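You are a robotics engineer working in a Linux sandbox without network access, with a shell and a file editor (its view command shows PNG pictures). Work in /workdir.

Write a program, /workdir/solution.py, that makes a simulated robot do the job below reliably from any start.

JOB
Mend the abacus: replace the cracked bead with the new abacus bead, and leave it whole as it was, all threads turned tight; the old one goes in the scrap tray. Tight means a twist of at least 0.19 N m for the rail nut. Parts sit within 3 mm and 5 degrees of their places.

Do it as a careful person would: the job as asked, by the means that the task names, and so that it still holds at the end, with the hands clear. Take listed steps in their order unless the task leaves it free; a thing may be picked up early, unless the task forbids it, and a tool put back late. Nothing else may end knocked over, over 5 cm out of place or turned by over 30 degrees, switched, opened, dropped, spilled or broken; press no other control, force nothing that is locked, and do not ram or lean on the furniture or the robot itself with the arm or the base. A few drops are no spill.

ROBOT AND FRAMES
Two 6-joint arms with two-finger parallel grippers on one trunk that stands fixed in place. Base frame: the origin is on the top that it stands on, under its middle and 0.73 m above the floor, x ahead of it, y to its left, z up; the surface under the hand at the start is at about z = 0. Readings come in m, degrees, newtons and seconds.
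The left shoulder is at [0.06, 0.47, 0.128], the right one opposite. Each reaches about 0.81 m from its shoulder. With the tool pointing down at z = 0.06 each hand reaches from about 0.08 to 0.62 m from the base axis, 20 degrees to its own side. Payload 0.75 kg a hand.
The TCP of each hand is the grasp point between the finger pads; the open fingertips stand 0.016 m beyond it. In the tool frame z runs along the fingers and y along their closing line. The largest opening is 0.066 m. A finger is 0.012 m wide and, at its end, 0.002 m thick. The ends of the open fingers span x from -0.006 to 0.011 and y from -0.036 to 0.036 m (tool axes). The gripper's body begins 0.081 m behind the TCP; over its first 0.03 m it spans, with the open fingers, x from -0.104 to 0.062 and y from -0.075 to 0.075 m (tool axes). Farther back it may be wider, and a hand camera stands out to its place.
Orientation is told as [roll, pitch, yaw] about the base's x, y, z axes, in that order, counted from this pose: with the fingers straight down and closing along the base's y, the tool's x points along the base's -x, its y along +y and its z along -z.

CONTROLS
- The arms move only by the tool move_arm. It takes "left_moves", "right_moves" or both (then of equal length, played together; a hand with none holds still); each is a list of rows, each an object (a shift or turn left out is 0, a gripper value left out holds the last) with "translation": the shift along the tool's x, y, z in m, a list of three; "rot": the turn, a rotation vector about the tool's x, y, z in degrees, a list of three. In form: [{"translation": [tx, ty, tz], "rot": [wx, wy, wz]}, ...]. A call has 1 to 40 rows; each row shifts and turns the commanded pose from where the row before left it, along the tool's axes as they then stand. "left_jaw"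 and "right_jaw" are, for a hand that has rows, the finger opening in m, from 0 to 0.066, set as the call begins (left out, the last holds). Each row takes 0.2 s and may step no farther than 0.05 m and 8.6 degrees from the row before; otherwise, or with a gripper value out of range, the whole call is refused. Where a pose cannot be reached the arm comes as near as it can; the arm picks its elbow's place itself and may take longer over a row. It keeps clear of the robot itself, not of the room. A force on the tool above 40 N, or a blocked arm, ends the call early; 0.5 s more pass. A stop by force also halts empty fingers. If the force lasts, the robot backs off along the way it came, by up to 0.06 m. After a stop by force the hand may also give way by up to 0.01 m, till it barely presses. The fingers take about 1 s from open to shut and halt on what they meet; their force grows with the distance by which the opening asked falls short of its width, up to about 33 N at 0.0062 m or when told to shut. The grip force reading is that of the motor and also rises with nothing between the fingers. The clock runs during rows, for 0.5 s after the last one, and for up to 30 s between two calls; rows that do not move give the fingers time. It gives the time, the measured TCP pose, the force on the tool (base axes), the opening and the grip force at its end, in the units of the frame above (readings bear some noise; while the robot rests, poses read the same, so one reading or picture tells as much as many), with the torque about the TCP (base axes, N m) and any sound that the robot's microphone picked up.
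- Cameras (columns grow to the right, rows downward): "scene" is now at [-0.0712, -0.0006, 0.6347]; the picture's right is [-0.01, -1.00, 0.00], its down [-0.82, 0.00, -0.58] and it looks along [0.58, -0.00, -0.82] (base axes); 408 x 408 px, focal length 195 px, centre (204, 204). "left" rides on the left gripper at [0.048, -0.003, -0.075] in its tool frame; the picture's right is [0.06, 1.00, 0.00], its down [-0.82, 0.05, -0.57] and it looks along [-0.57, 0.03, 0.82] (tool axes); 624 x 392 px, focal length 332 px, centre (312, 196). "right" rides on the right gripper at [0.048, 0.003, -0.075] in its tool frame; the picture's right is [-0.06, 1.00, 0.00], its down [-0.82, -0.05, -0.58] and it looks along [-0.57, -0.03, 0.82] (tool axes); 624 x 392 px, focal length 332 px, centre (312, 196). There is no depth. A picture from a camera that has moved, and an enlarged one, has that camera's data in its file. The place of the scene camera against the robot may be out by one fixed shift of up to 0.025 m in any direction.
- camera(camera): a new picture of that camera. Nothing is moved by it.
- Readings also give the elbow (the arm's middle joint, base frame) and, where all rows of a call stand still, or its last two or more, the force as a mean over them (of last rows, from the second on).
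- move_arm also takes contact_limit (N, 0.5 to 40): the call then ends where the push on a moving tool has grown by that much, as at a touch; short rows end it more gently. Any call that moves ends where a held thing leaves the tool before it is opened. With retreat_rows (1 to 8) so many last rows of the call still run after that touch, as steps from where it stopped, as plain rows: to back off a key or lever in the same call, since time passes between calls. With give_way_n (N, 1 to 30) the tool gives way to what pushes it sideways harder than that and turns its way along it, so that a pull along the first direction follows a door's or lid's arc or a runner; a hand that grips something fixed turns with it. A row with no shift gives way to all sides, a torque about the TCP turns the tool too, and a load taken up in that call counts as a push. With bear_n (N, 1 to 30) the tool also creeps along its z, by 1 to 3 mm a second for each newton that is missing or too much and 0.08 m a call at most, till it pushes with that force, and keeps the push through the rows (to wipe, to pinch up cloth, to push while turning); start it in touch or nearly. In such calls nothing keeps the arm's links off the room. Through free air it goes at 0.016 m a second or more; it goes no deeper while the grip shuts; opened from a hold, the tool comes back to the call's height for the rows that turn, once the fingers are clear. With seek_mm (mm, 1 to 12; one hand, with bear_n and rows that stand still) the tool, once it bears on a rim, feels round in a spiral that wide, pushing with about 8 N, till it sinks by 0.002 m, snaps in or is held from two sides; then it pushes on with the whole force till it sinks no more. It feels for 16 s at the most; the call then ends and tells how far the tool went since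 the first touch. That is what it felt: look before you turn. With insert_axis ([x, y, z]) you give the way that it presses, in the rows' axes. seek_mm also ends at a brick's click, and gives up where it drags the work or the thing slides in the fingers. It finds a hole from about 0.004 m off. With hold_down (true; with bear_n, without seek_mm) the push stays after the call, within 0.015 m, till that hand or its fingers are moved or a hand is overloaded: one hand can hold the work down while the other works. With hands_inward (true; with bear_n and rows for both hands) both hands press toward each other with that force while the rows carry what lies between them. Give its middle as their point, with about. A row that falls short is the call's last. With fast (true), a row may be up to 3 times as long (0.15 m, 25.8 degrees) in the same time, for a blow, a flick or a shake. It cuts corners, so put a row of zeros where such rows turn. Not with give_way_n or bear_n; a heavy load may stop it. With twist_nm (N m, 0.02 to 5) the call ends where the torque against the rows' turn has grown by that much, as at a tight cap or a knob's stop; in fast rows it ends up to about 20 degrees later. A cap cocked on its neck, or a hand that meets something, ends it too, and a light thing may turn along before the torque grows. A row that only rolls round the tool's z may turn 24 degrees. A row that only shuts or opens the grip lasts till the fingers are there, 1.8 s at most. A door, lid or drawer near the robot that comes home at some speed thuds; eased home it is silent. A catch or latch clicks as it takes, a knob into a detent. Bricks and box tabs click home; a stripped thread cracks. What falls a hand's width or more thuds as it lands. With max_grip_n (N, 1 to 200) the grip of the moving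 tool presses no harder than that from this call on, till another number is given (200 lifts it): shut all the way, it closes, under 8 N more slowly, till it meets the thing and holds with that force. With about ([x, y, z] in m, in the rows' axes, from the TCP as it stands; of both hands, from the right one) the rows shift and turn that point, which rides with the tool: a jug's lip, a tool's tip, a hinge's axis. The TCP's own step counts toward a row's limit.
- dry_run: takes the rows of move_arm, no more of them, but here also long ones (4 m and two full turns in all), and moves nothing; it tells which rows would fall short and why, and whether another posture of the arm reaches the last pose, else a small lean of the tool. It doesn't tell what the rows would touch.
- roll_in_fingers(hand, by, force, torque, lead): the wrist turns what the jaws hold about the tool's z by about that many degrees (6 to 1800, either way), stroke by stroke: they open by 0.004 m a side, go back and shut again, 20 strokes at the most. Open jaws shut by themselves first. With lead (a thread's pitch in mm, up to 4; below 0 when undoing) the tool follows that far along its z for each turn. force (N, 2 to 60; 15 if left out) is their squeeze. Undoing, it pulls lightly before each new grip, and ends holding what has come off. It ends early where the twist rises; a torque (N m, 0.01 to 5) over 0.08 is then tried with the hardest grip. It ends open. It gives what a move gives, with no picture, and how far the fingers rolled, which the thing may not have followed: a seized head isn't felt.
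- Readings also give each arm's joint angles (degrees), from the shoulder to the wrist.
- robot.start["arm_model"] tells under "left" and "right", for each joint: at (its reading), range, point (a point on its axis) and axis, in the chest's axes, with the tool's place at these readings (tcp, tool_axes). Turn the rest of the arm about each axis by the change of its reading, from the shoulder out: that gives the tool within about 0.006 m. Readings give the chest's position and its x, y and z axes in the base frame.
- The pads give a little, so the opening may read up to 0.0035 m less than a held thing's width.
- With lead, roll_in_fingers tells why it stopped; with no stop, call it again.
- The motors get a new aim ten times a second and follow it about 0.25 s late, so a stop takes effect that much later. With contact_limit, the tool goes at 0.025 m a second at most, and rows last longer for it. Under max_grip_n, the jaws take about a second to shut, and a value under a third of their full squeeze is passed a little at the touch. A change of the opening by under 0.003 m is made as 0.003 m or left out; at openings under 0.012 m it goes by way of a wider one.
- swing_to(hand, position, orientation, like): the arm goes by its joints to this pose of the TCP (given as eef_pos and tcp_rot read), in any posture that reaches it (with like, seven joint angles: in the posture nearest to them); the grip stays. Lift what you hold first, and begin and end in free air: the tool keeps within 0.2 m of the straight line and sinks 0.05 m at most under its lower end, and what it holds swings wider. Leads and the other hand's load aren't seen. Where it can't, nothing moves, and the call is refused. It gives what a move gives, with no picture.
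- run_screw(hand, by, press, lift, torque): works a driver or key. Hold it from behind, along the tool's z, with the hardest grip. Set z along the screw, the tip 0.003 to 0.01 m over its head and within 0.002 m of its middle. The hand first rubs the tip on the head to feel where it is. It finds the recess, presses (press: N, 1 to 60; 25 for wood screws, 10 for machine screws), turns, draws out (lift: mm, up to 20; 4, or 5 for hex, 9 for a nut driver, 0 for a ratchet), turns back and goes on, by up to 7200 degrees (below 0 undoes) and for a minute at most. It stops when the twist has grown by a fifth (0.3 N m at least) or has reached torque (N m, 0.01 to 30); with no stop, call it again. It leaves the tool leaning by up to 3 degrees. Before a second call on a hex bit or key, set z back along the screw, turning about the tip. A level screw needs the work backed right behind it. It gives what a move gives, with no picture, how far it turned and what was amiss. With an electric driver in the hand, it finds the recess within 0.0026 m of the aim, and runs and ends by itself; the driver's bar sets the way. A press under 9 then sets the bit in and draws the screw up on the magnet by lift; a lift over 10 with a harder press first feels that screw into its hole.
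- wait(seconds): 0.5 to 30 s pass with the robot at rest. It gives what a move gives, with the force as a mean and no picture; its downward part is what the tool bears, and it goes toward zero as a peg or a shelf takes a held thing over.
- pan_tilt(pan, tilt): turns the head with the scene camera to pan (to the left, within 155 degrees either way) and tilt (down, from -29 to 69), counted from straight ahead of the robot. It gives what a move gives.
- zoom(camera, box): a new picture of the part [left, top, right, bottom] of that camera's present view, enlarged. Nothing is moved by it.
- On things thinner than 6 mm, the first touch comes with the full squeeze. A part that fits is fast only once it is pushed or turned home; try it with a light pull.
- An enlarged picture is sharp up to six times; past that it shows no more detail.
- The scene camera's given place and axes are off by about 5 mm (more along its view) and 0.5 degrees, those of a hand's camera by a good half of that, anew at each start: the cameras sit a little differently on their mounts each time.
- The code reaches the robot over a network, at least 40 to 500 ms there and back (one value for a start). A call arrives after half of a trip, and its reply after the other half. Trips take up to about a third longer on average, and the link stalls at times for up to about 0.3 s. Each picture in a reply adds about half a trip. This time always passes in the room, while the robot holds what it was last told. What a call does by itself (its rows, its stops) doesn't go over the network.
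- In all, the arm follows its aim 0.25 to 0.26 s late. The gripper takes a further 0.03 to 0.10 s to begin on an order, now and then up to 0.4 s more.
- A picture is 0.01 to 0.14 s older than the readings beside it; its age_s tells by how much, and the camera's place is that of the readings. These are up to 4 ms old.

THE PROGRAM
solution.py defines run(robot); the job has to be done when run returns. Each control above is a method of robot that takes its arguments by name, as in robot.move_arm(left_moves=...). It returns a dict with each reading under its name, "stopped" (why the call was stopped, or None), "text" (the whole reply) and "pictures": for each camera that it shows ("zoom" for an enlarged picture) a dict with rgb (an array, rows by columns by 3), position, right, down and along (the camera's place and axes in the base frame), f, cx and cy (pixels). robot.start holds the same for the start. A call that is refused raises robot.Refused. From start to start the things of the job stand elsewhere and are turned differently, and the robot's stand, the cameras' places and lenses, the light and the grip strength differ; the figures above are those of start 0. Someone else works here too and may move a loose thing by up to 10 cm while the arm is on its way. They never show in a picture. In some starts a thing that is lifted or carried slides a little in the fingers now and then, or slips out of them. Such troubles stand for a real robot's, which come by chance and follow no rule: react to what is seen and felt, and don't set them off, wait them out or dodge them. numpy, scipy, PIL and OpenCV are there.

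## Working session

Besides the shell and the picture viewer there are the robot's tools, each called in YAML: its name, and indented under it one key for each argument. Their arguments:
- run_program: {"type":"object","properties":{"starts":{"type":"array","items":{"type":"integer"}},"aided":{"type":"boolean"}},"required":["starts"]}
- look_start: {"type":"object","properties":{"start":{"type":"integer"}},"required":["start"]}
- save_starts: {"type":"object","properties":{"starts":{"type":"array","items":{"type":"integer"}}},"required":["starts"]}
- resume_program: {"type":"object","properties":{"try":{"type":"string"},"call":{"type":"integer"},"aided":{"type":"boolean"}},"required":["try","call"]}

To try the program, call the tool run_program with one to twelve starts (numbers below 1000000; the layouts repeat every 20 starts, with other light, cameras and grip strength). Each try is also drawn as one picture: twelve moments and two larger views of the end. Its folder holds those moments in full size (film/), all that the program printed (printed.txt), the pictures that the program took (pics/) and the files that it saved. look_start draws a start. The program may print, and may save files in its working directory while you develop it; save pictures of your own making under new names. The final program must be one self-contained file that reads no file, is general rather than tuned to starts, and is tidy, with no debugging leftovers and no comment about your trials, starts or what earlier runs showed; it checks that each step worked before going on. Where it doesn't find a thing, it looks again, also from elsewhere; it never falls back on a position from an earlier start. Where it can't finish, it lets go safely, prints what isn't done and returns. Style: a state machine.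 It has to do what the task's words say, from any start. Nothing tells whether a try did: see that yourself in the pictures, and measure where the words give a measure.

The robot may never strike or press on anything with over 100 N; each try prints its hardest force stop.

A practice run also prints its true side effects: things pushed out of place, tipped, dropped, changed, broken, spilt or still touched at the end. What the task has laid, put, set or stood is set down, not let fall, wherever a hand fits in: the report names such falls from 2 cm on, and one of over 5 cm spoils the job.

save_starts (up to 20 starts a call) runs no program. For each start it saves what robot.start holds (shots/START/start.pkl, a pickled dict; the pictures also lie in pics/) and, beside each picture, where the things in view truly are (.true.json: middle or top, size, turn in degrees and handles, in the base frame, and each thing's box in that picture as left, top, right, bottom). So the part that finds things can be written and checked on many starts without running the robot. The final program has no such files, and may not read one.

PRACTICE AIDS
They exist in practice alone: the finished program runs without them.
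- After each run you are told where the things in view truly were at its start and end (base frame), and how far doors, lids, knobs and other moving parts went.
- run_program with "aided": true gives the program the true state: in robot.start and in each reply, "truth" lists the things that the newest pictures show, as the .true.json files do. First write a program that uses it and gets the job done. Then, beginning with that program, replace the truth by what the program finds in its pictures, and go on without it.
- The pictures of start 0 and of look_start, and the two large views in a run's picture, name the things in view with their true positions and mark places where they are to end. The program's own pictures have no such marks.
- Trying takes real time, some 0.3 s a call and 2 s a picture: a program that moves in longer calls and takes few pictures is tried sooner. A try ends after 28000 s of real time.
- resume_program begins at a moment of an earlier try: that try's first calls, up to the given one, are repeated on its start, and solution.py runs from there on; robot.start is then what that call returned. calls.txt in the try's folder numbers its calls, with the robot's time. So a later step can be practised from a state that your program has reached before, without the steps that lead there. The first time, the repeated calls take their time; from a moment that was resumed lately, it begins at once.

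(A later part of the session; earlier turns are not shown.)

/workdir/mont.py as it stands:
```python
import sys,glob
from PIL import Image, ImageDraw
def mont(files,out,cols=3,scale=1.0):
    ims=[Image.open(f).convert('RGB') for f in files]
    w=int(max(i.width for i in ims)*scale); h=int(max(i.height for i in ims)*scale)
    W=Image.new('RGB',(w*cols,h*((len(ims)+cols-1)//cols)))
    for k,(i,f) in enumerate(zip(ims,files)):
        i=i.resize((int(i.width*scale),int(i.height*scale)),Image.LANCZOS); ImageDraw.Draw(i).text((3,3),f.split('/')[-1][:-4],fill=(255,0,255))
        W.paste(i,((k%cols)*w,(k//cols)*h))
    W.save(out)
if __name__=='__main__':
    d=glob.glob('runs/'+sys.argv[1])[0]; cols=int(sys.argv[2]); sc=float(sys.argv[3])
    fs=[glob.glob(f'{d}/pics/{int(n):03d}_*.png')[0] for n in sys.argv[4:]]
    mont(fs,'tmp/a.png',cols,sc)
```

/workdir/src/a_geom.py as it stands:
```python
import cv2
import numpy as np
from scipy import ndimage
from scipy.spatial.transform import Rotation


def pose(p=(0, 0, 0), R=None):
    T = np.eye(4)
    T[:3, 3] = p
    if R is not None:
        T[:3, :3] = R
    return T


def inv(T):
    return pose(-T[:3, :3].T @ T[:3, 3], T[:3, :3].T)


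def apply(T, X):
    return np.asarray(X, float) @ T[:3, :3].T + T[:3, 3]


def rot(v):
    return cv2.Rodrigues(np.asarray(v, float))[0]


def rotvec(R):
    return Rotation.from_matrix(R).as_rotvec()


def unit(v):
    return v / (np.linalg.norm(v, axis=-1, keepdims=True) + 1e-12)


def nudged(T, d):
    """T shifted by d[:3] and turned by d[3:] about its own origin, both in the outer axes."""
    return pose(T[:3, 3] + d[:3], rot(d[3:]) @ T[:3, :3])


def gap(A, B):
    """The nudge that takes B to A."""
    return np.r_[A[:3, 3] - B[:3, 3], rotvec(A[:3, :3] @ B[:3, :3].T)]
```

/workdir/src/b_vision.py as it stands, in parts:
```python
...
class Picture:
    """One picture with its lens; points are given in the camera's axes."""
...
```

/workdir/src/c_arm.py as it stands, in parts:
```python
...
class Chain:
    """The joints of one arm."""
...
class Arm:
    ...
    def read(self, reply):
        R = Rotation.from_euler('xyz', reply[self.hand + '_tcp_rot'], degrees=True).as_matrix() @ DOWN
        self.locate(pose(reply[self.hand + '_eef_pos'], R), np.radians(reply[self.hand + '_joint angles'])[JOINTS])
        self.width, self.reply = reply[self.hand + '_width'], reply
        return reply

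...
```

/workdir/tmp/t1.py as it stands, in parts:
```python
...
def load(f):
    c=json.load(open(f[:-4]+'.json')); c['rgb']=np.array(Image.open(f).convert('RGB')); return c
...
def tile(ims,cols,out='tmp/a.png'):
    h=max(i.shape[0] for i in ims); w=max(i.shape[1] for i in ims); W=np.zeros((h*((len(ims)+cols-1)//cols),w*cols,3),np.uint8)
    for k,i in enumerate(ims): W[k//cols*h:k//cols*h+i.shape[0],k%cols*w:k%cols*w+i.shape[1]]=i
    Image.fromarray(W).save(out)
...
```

View /workdir/tmp/a.png

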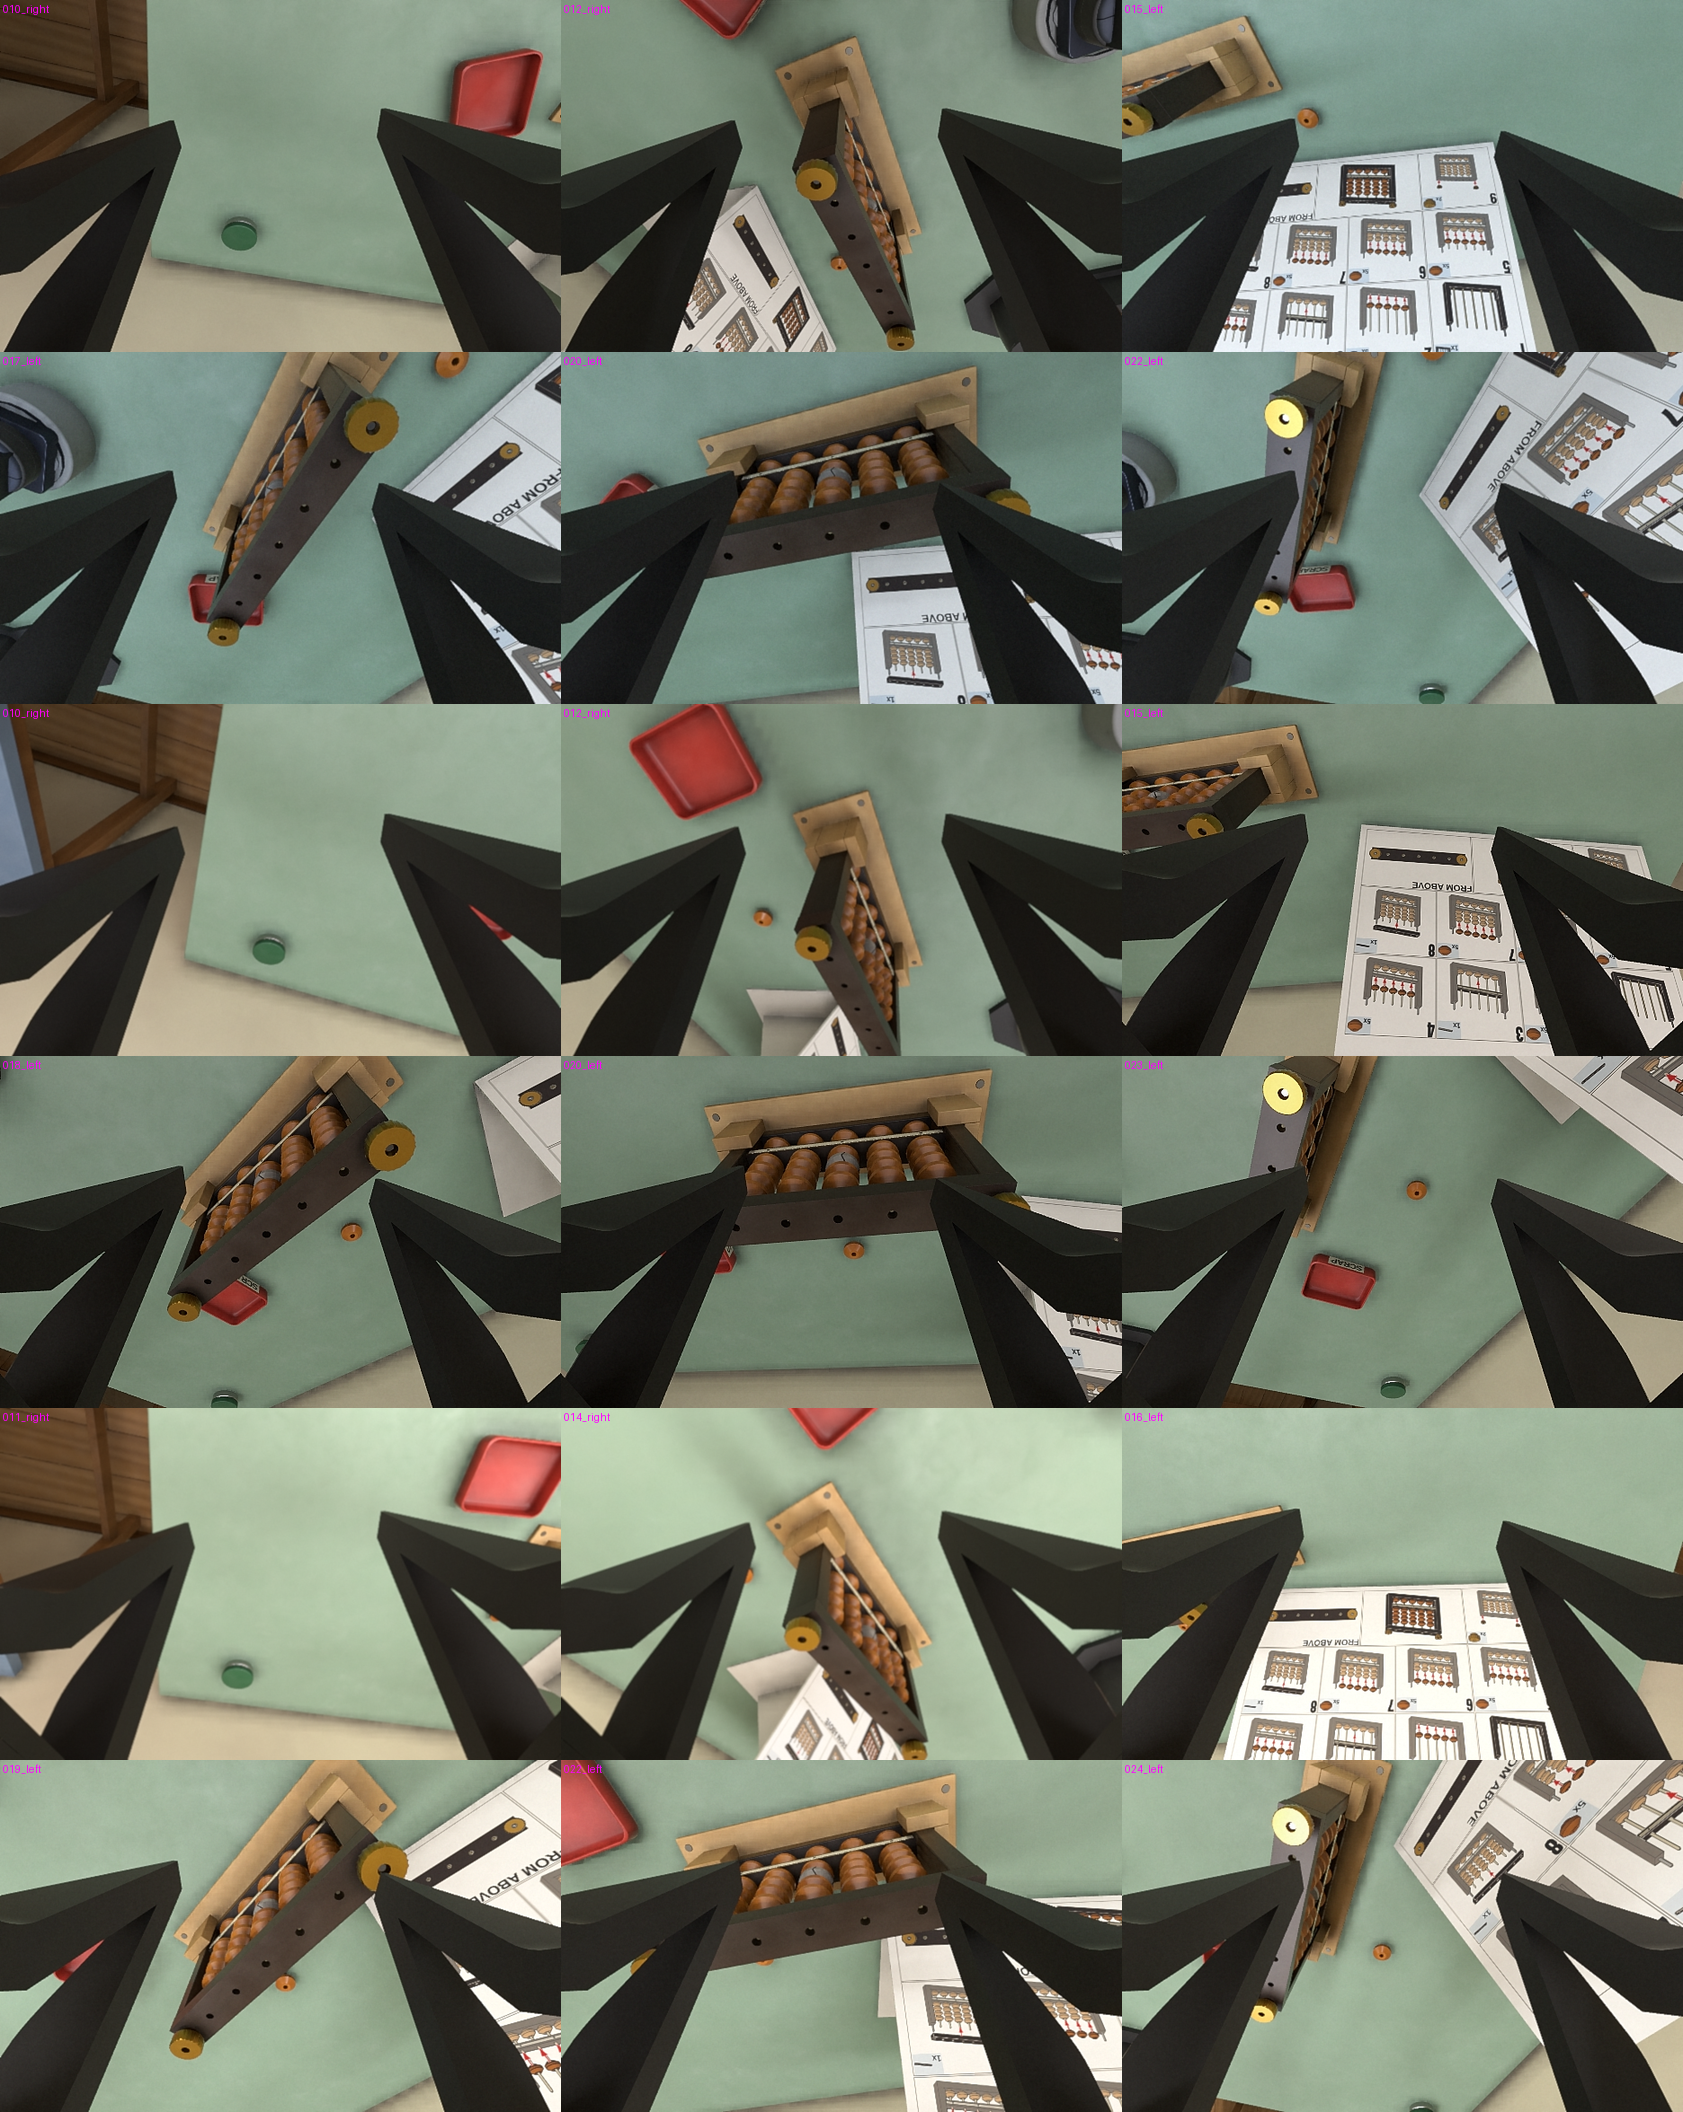

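```bash
cd /workdir && grep -n -i "stop" runs/008_start0/calls.txt runs/008_start0/printed.txt | cut -c1-260 | head; cut -c1-170 runs/008_start0/printed.txt | sed -n 20,48p; cat > tmp/c.py <<'E'
exec(open('tmp/t1.py').read().split("if __name__")[0]+open('src/c_arm.py').read())
st=pickle.load(open('shots/0/start.pkl','rb')); c=Chain(st['arm_model']['left'],np.array(st['chest position'])); print(c.wrist*1000,np.degrees(c.limits).T,c.shoulder,c.axes)
ims=[]
for f in ['009_start6/pics/022_left','009_start18/pics/020_left','009_start10/pics/014_right','008_start4/pics/146_left','008_start4/pics/056_left','009_start18/pics/009_zoom']:
    p=Picture(load('runs/'+f+'.png'))
    ims+=[p.rgb.astype(np.uint8),np.clip(np.dstack([p.red*200,(p.light+1.5)*110,128+p.blue*100]),0,255).astype(np.uint8),(p.kinds[...,[2,0,1]]*255).clip(0,255).astype(np.uint8)]
tile([cv2.resize(i,None,fx=.75,fy=.75,interpolation=cv2.INTER_AREA) for i in ims],3)
E
python3 tmp/c.py
```

```text
runs/008_start0/printed.txt:68:stops so far: 1, the hardest at 40 N
7 t 90.3 None turned 299 w 0.0241 M [0.05, 0.03, -0.03] [ 0.25 -0.53 -0.29] []
  pull 2.8038804987350616 [0.3, 0.9, -1.9] None
  nut 0.89 74 [ -0.05  95.77 172.48]
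go None True 0.0s [ 0.12 -0.12 -1.34] [ 0.12 -0.12 -1.34] [0.27 0.22 0.09]
8 t 101.9 None turned 300 w 0.0229 M [0.02, -0.01, -0.01] [ 0.92  0.27 -0.09] []
  pull 2.495047030463826 [-0.3, 0.6, -2.7] None
  nut 0.96 79 [ -0.51  96.24 171.32]
9 t 112.7 None turned 299 w 0.0244 M [0.0, -0.04, 0.05] [ 1.24 -1.28 -0.95] []
  pull 6.89583841749436 [0.2, -0.3, -1.5] None
  nut 0.87 74 [ -1.41  96.42 177.41]
  pull2 11.426173134900186 [-2.5, 2.3, -1.8]
go None True 1.8s [-1.08  0.79 -3.9 ] [-1.27  1.62 -0.35] [0.49 0.06 0.2 ]
sight stud | 1.00 92 [ 0.28  1.7  -1.06] | 0.83 152 [ 0.81 -0.56  0.27] play [ 0.13 -0.51 -0.31]
side -1 left lean 3.7500000000000244
sight  all 0.88 140 | 0.85 11 [-1.12 -0.04 -0.89] | 0.88 127 [-0.79  0.23 -0.22] play [ 0.08 -0.34 -0.91]
go None True 1.8s [ 0.92  0.14 -3.12] [-0.54  0.82  0.76] [0.08 0.46 0.06]
sight  | 1.00 19 [-1.98 -0.42 -1.46] | 0.87 156 [-0.17  0.05 -0.05] play [ 0.09 -0.33 -0.89]
go None True 1.7s [ 1.01 -0.37  2.96] [-0.66  0.67 -0.69] [0.26 0.51 0.28]
every row is in reach
every row is in reach
0 t 151.4 None turned 299 w 0.0229 M [0.13, 0.03, -0.03] [ 0.64 -1.26 -0.48] []
1 t 159.9 None turned 299 w 0.0229 M [-0.05, -0.03, -0.06] [ 1.94 -0.25 -0.73] []
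go None True 1.0s [ 0.79 -0.05 -2.72] [-0.66  0.65  0.36] [ 0.03  0.14 -0.15]
2 t 170.2 None turned 300 w 0.0232 M [0.14, -0.08, -0.05] [-0.12  2.86  0.89] []
3 t 178.5 None turned 299 w 0.0244 M [0.19, -0.06, -0.07] [-0.53  1.55  3.65] []
go None True 1.8s [-0.37 -0.27  2.71] [-0.48 -0.15  1.3 ] [-0.07  0.17  0.04]
4 t 189.8 None turned 300 w 0.0229 M [0.16, 0.04, -0.03] [ 0.51 -0.05  0.52] []
5 t 198.2 None turned 299 w 0.0229 M [0.09, -0.02, -0.07] [ 0.5  -0.14 -0.54] []
go None True 0.0s [ 0.42 -0.23 -1.34] [ 0.42 -0.23 -1.34] [-0.06  0.16  0.07]
[  -0.08    0.03 -199.74] [[-175. -104.    2. -175. -105. -175.]
 [ 175.   70.  178.  175.  126.  175.]] [0.06 0.47 0.13] [[ 0.    0.   -1.  ]
 [ 0.77  0.64  0.  ]
 [ 0.77  0.64  0.  ]
 [-0.64  0.76 -0.13]
 [ 0.77  0.64 -0.  ]
 [ 0.01 -0.02  1.  ]]
```

View /workdir/tmp/a.png

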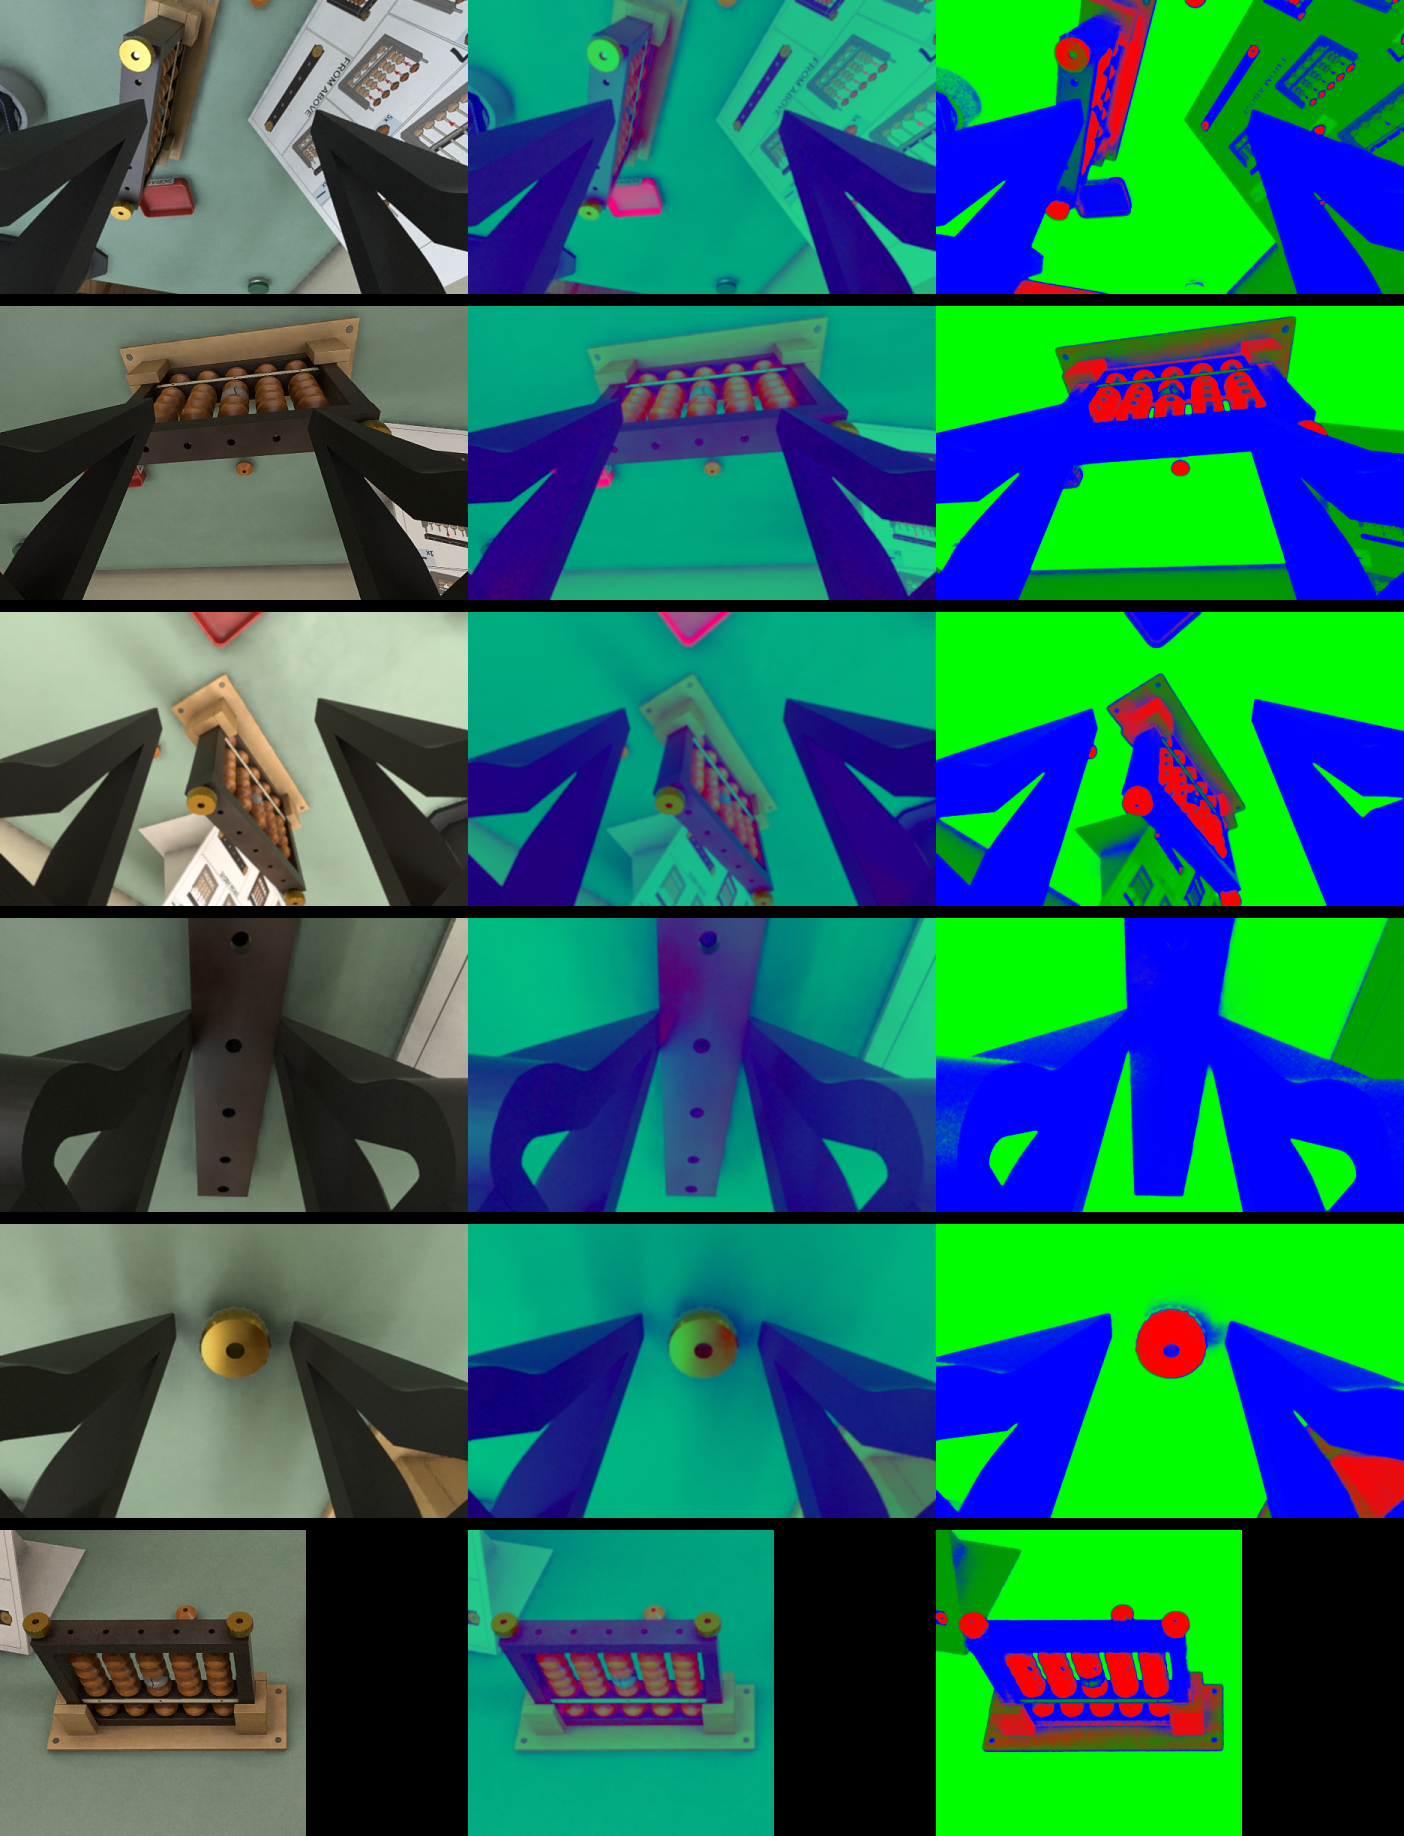

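```bash
cd /workdir && cut -c1-150 runs/008_start0/printed.txt | sed -n 49,70p; sed -n 108,135p runs/008_start0/calls.txt | tr '\n' ';'; ls runs/008_start0/pics | grep png | tail -28 | tr '\n' ' '
```

```text
6 t 207.4 None turned 299 w 0.0229 M [0.05, -0.04, -0.05] [-0.54  1.17 -0.73] []
7 t 216.0 None turned 299 w 0.0235 M [0.06, 0.0, 0.01] [0.8  2.97 1.65] []
  pull 5.462673984088368 [-3.6, 5.6, -3.3] None
  nut 0.89 74 [ -0.17 -95.72 174.46]
  pull2 9.596905639968261 [-4.6, 5.9, -3.7]
go None True 0.0s [0.11 1.74 0.44] [0.11 1.74 0.44] [ 0.11 -0.04 -0.19]
sight stud | 1.00 12 [-0.25  0.04  0.02] | 0.84 61 [-0.67  0.72  0.17] play [-0.06  0.   -0.39]
sight  | 1.00 64 [-0.06 -1.33 -1.4 ] | 0.84 138 [-0.43  0.47  0.6 ] play [-0.22  0.1   0.86]
go None True 0.0s [ 0.6   0.29 -0.61] [ 0.6   0.29 -0.61] [ 0.33 -0.02  0.21]
sight rail | 1.00 36 [ 0.04  0.09 -0.07] | 0.86 183 [-0.46  0.5  -0.05] play [-0.31  0.13  1.65]
time_s: 241.9
left_eef_pos: [0.3341, 0.1025, 0.1701]
left_tcp_rot: [-3.0, -2.9, -86.3]
left_force: [2.1, -2.7, 1.0]
left_mean force: [1.5, -1.97, 0.5]
left_moment: [-0.13, 0.0, 0.01]
left_width: 0.0293
left_gripper_force: 33.0
left_joint angles: [51.5, 19.6, 0.0, 74.5, 4.1, 85.3, -35.2]
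stops so far: 1, the hardest at 40 N
sight railgrip | 1.00 17 [ 0.33 -0.   -0.04] | 0.86 161 [0.18 0.16 0.09] play [-0.3   0.14  1.65]
lift 0.006 [-0.63  0.2   6.11] [-0.4, -0.3, -2.3] None 0.0293
108 230.8 s move_arm;109 230.9 s camera;110 235.1 s move_arm;111 235.3 s camera;112 235.6 s zoom;113 238.2 s move_arm;114 238.3 s camera;115 240.3 s move_arm;116 240.4 s camera;117 241.9 s move_arm;118 242.1 s camera;119 243.4 s move_arm;120 243.6 s camera;121 245.0 s move_arm;122 245.1 s camera;123 246.7 s move_arm;124 246.9 s camera;125 248.8 s move_arm;126 249.0 s camera;127 253.4 s move_arm;128 253.6 s camera;129 255.2 s move_arm;130 255.3 s camera;131 256.7 s move_arm;132 256.9 s camera;133 261.7 s move_arm;134 261.8 s camera;135 262.3 s zoom;082_left.png 083_zoom.png 085_left.png 090_left.png 125_left.png 127_left.png 130_left.png 132_left.png 134_left.png 137_left.png 139_left.png 140_zoom.png 142_left.png 144_left.png 146_left.png 149_left.png 151_left.png 153_left.png 155_left.png 157_left.png 159_left.png 162_left.png 164_left.png 165_zoom.png 167_left.png 168_zoom.png 170_left.png 171_zoom.png 
```

```bash
cd /workdir && cut -c1-170 runs/008_start0/printed.txt | sed -n 71,100p; sed -n 84,108p runs/008_start0/calls.txt | tr '\n' ';'; python3 mont.py 008_start0 3 .6 125 127 130 132 134 137 139 155 157 159 162 164
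```

```text
lift 0.014 [-0.6   0.1  14.11] [-0.4, 0.2, -2.9] None 0.0293
lift 0.03 [-0.16  0.78 29.34] [-0.7, 0.4, -2.0] None 0.0293
lift 0.05 [-0.86  0.53 50.51] [-2.4, 4.5, -3.1] None 0.0293
go None True 0.0s [ 0.11  2.66 -0.22] [ 0.11  2.66 -0.22] [0.27 0.09 0.1 ]
sight open | 1.00 69 [ 0.17 -1.38 -1.2 ] | 0.63 154 [-0.08  0.85 -1.12] play [-0.1   0.17  1.77]
sight open | 0.99 83 [-1.71  0.85 -0.7 ] | 0.85 294 [ 0.05 -0.04  0.5 ] play [0.12 0.13 1.1 ]
sight open | 0.93 130 [-1.52 -0.25  0.35] | 0.93 221 [ 0.2  -0.15  0.26] play [0.23 0.18 1.36]
84 174.2 s move_arm;85 178.5 s move_arm;86 182.6 s move_arm;87 183.6 s move_arm;88 184.5 s move_arm;89 185.4 s move_arm;90 189.8 s move_arm;91 193.9 s move_arm;92 198.2 s move_arm;93 202.3 s move_arm;94 203.1 s move_arm;95 207.4 s move_arm;96 211.6 s move_arm;97 216.0 s move_arm;98 216.9 s move_arm;99 217.1 s camera;100 218.2 s move_arm;101 218.3 s camera;102 219.3 s move_arm;103 219.4 s camera;104 227.5 s move_arm;105 227.7 s camera;106 229.2 s move_arm;107 229.4 s camera;108 230.8 s move_arm;
```

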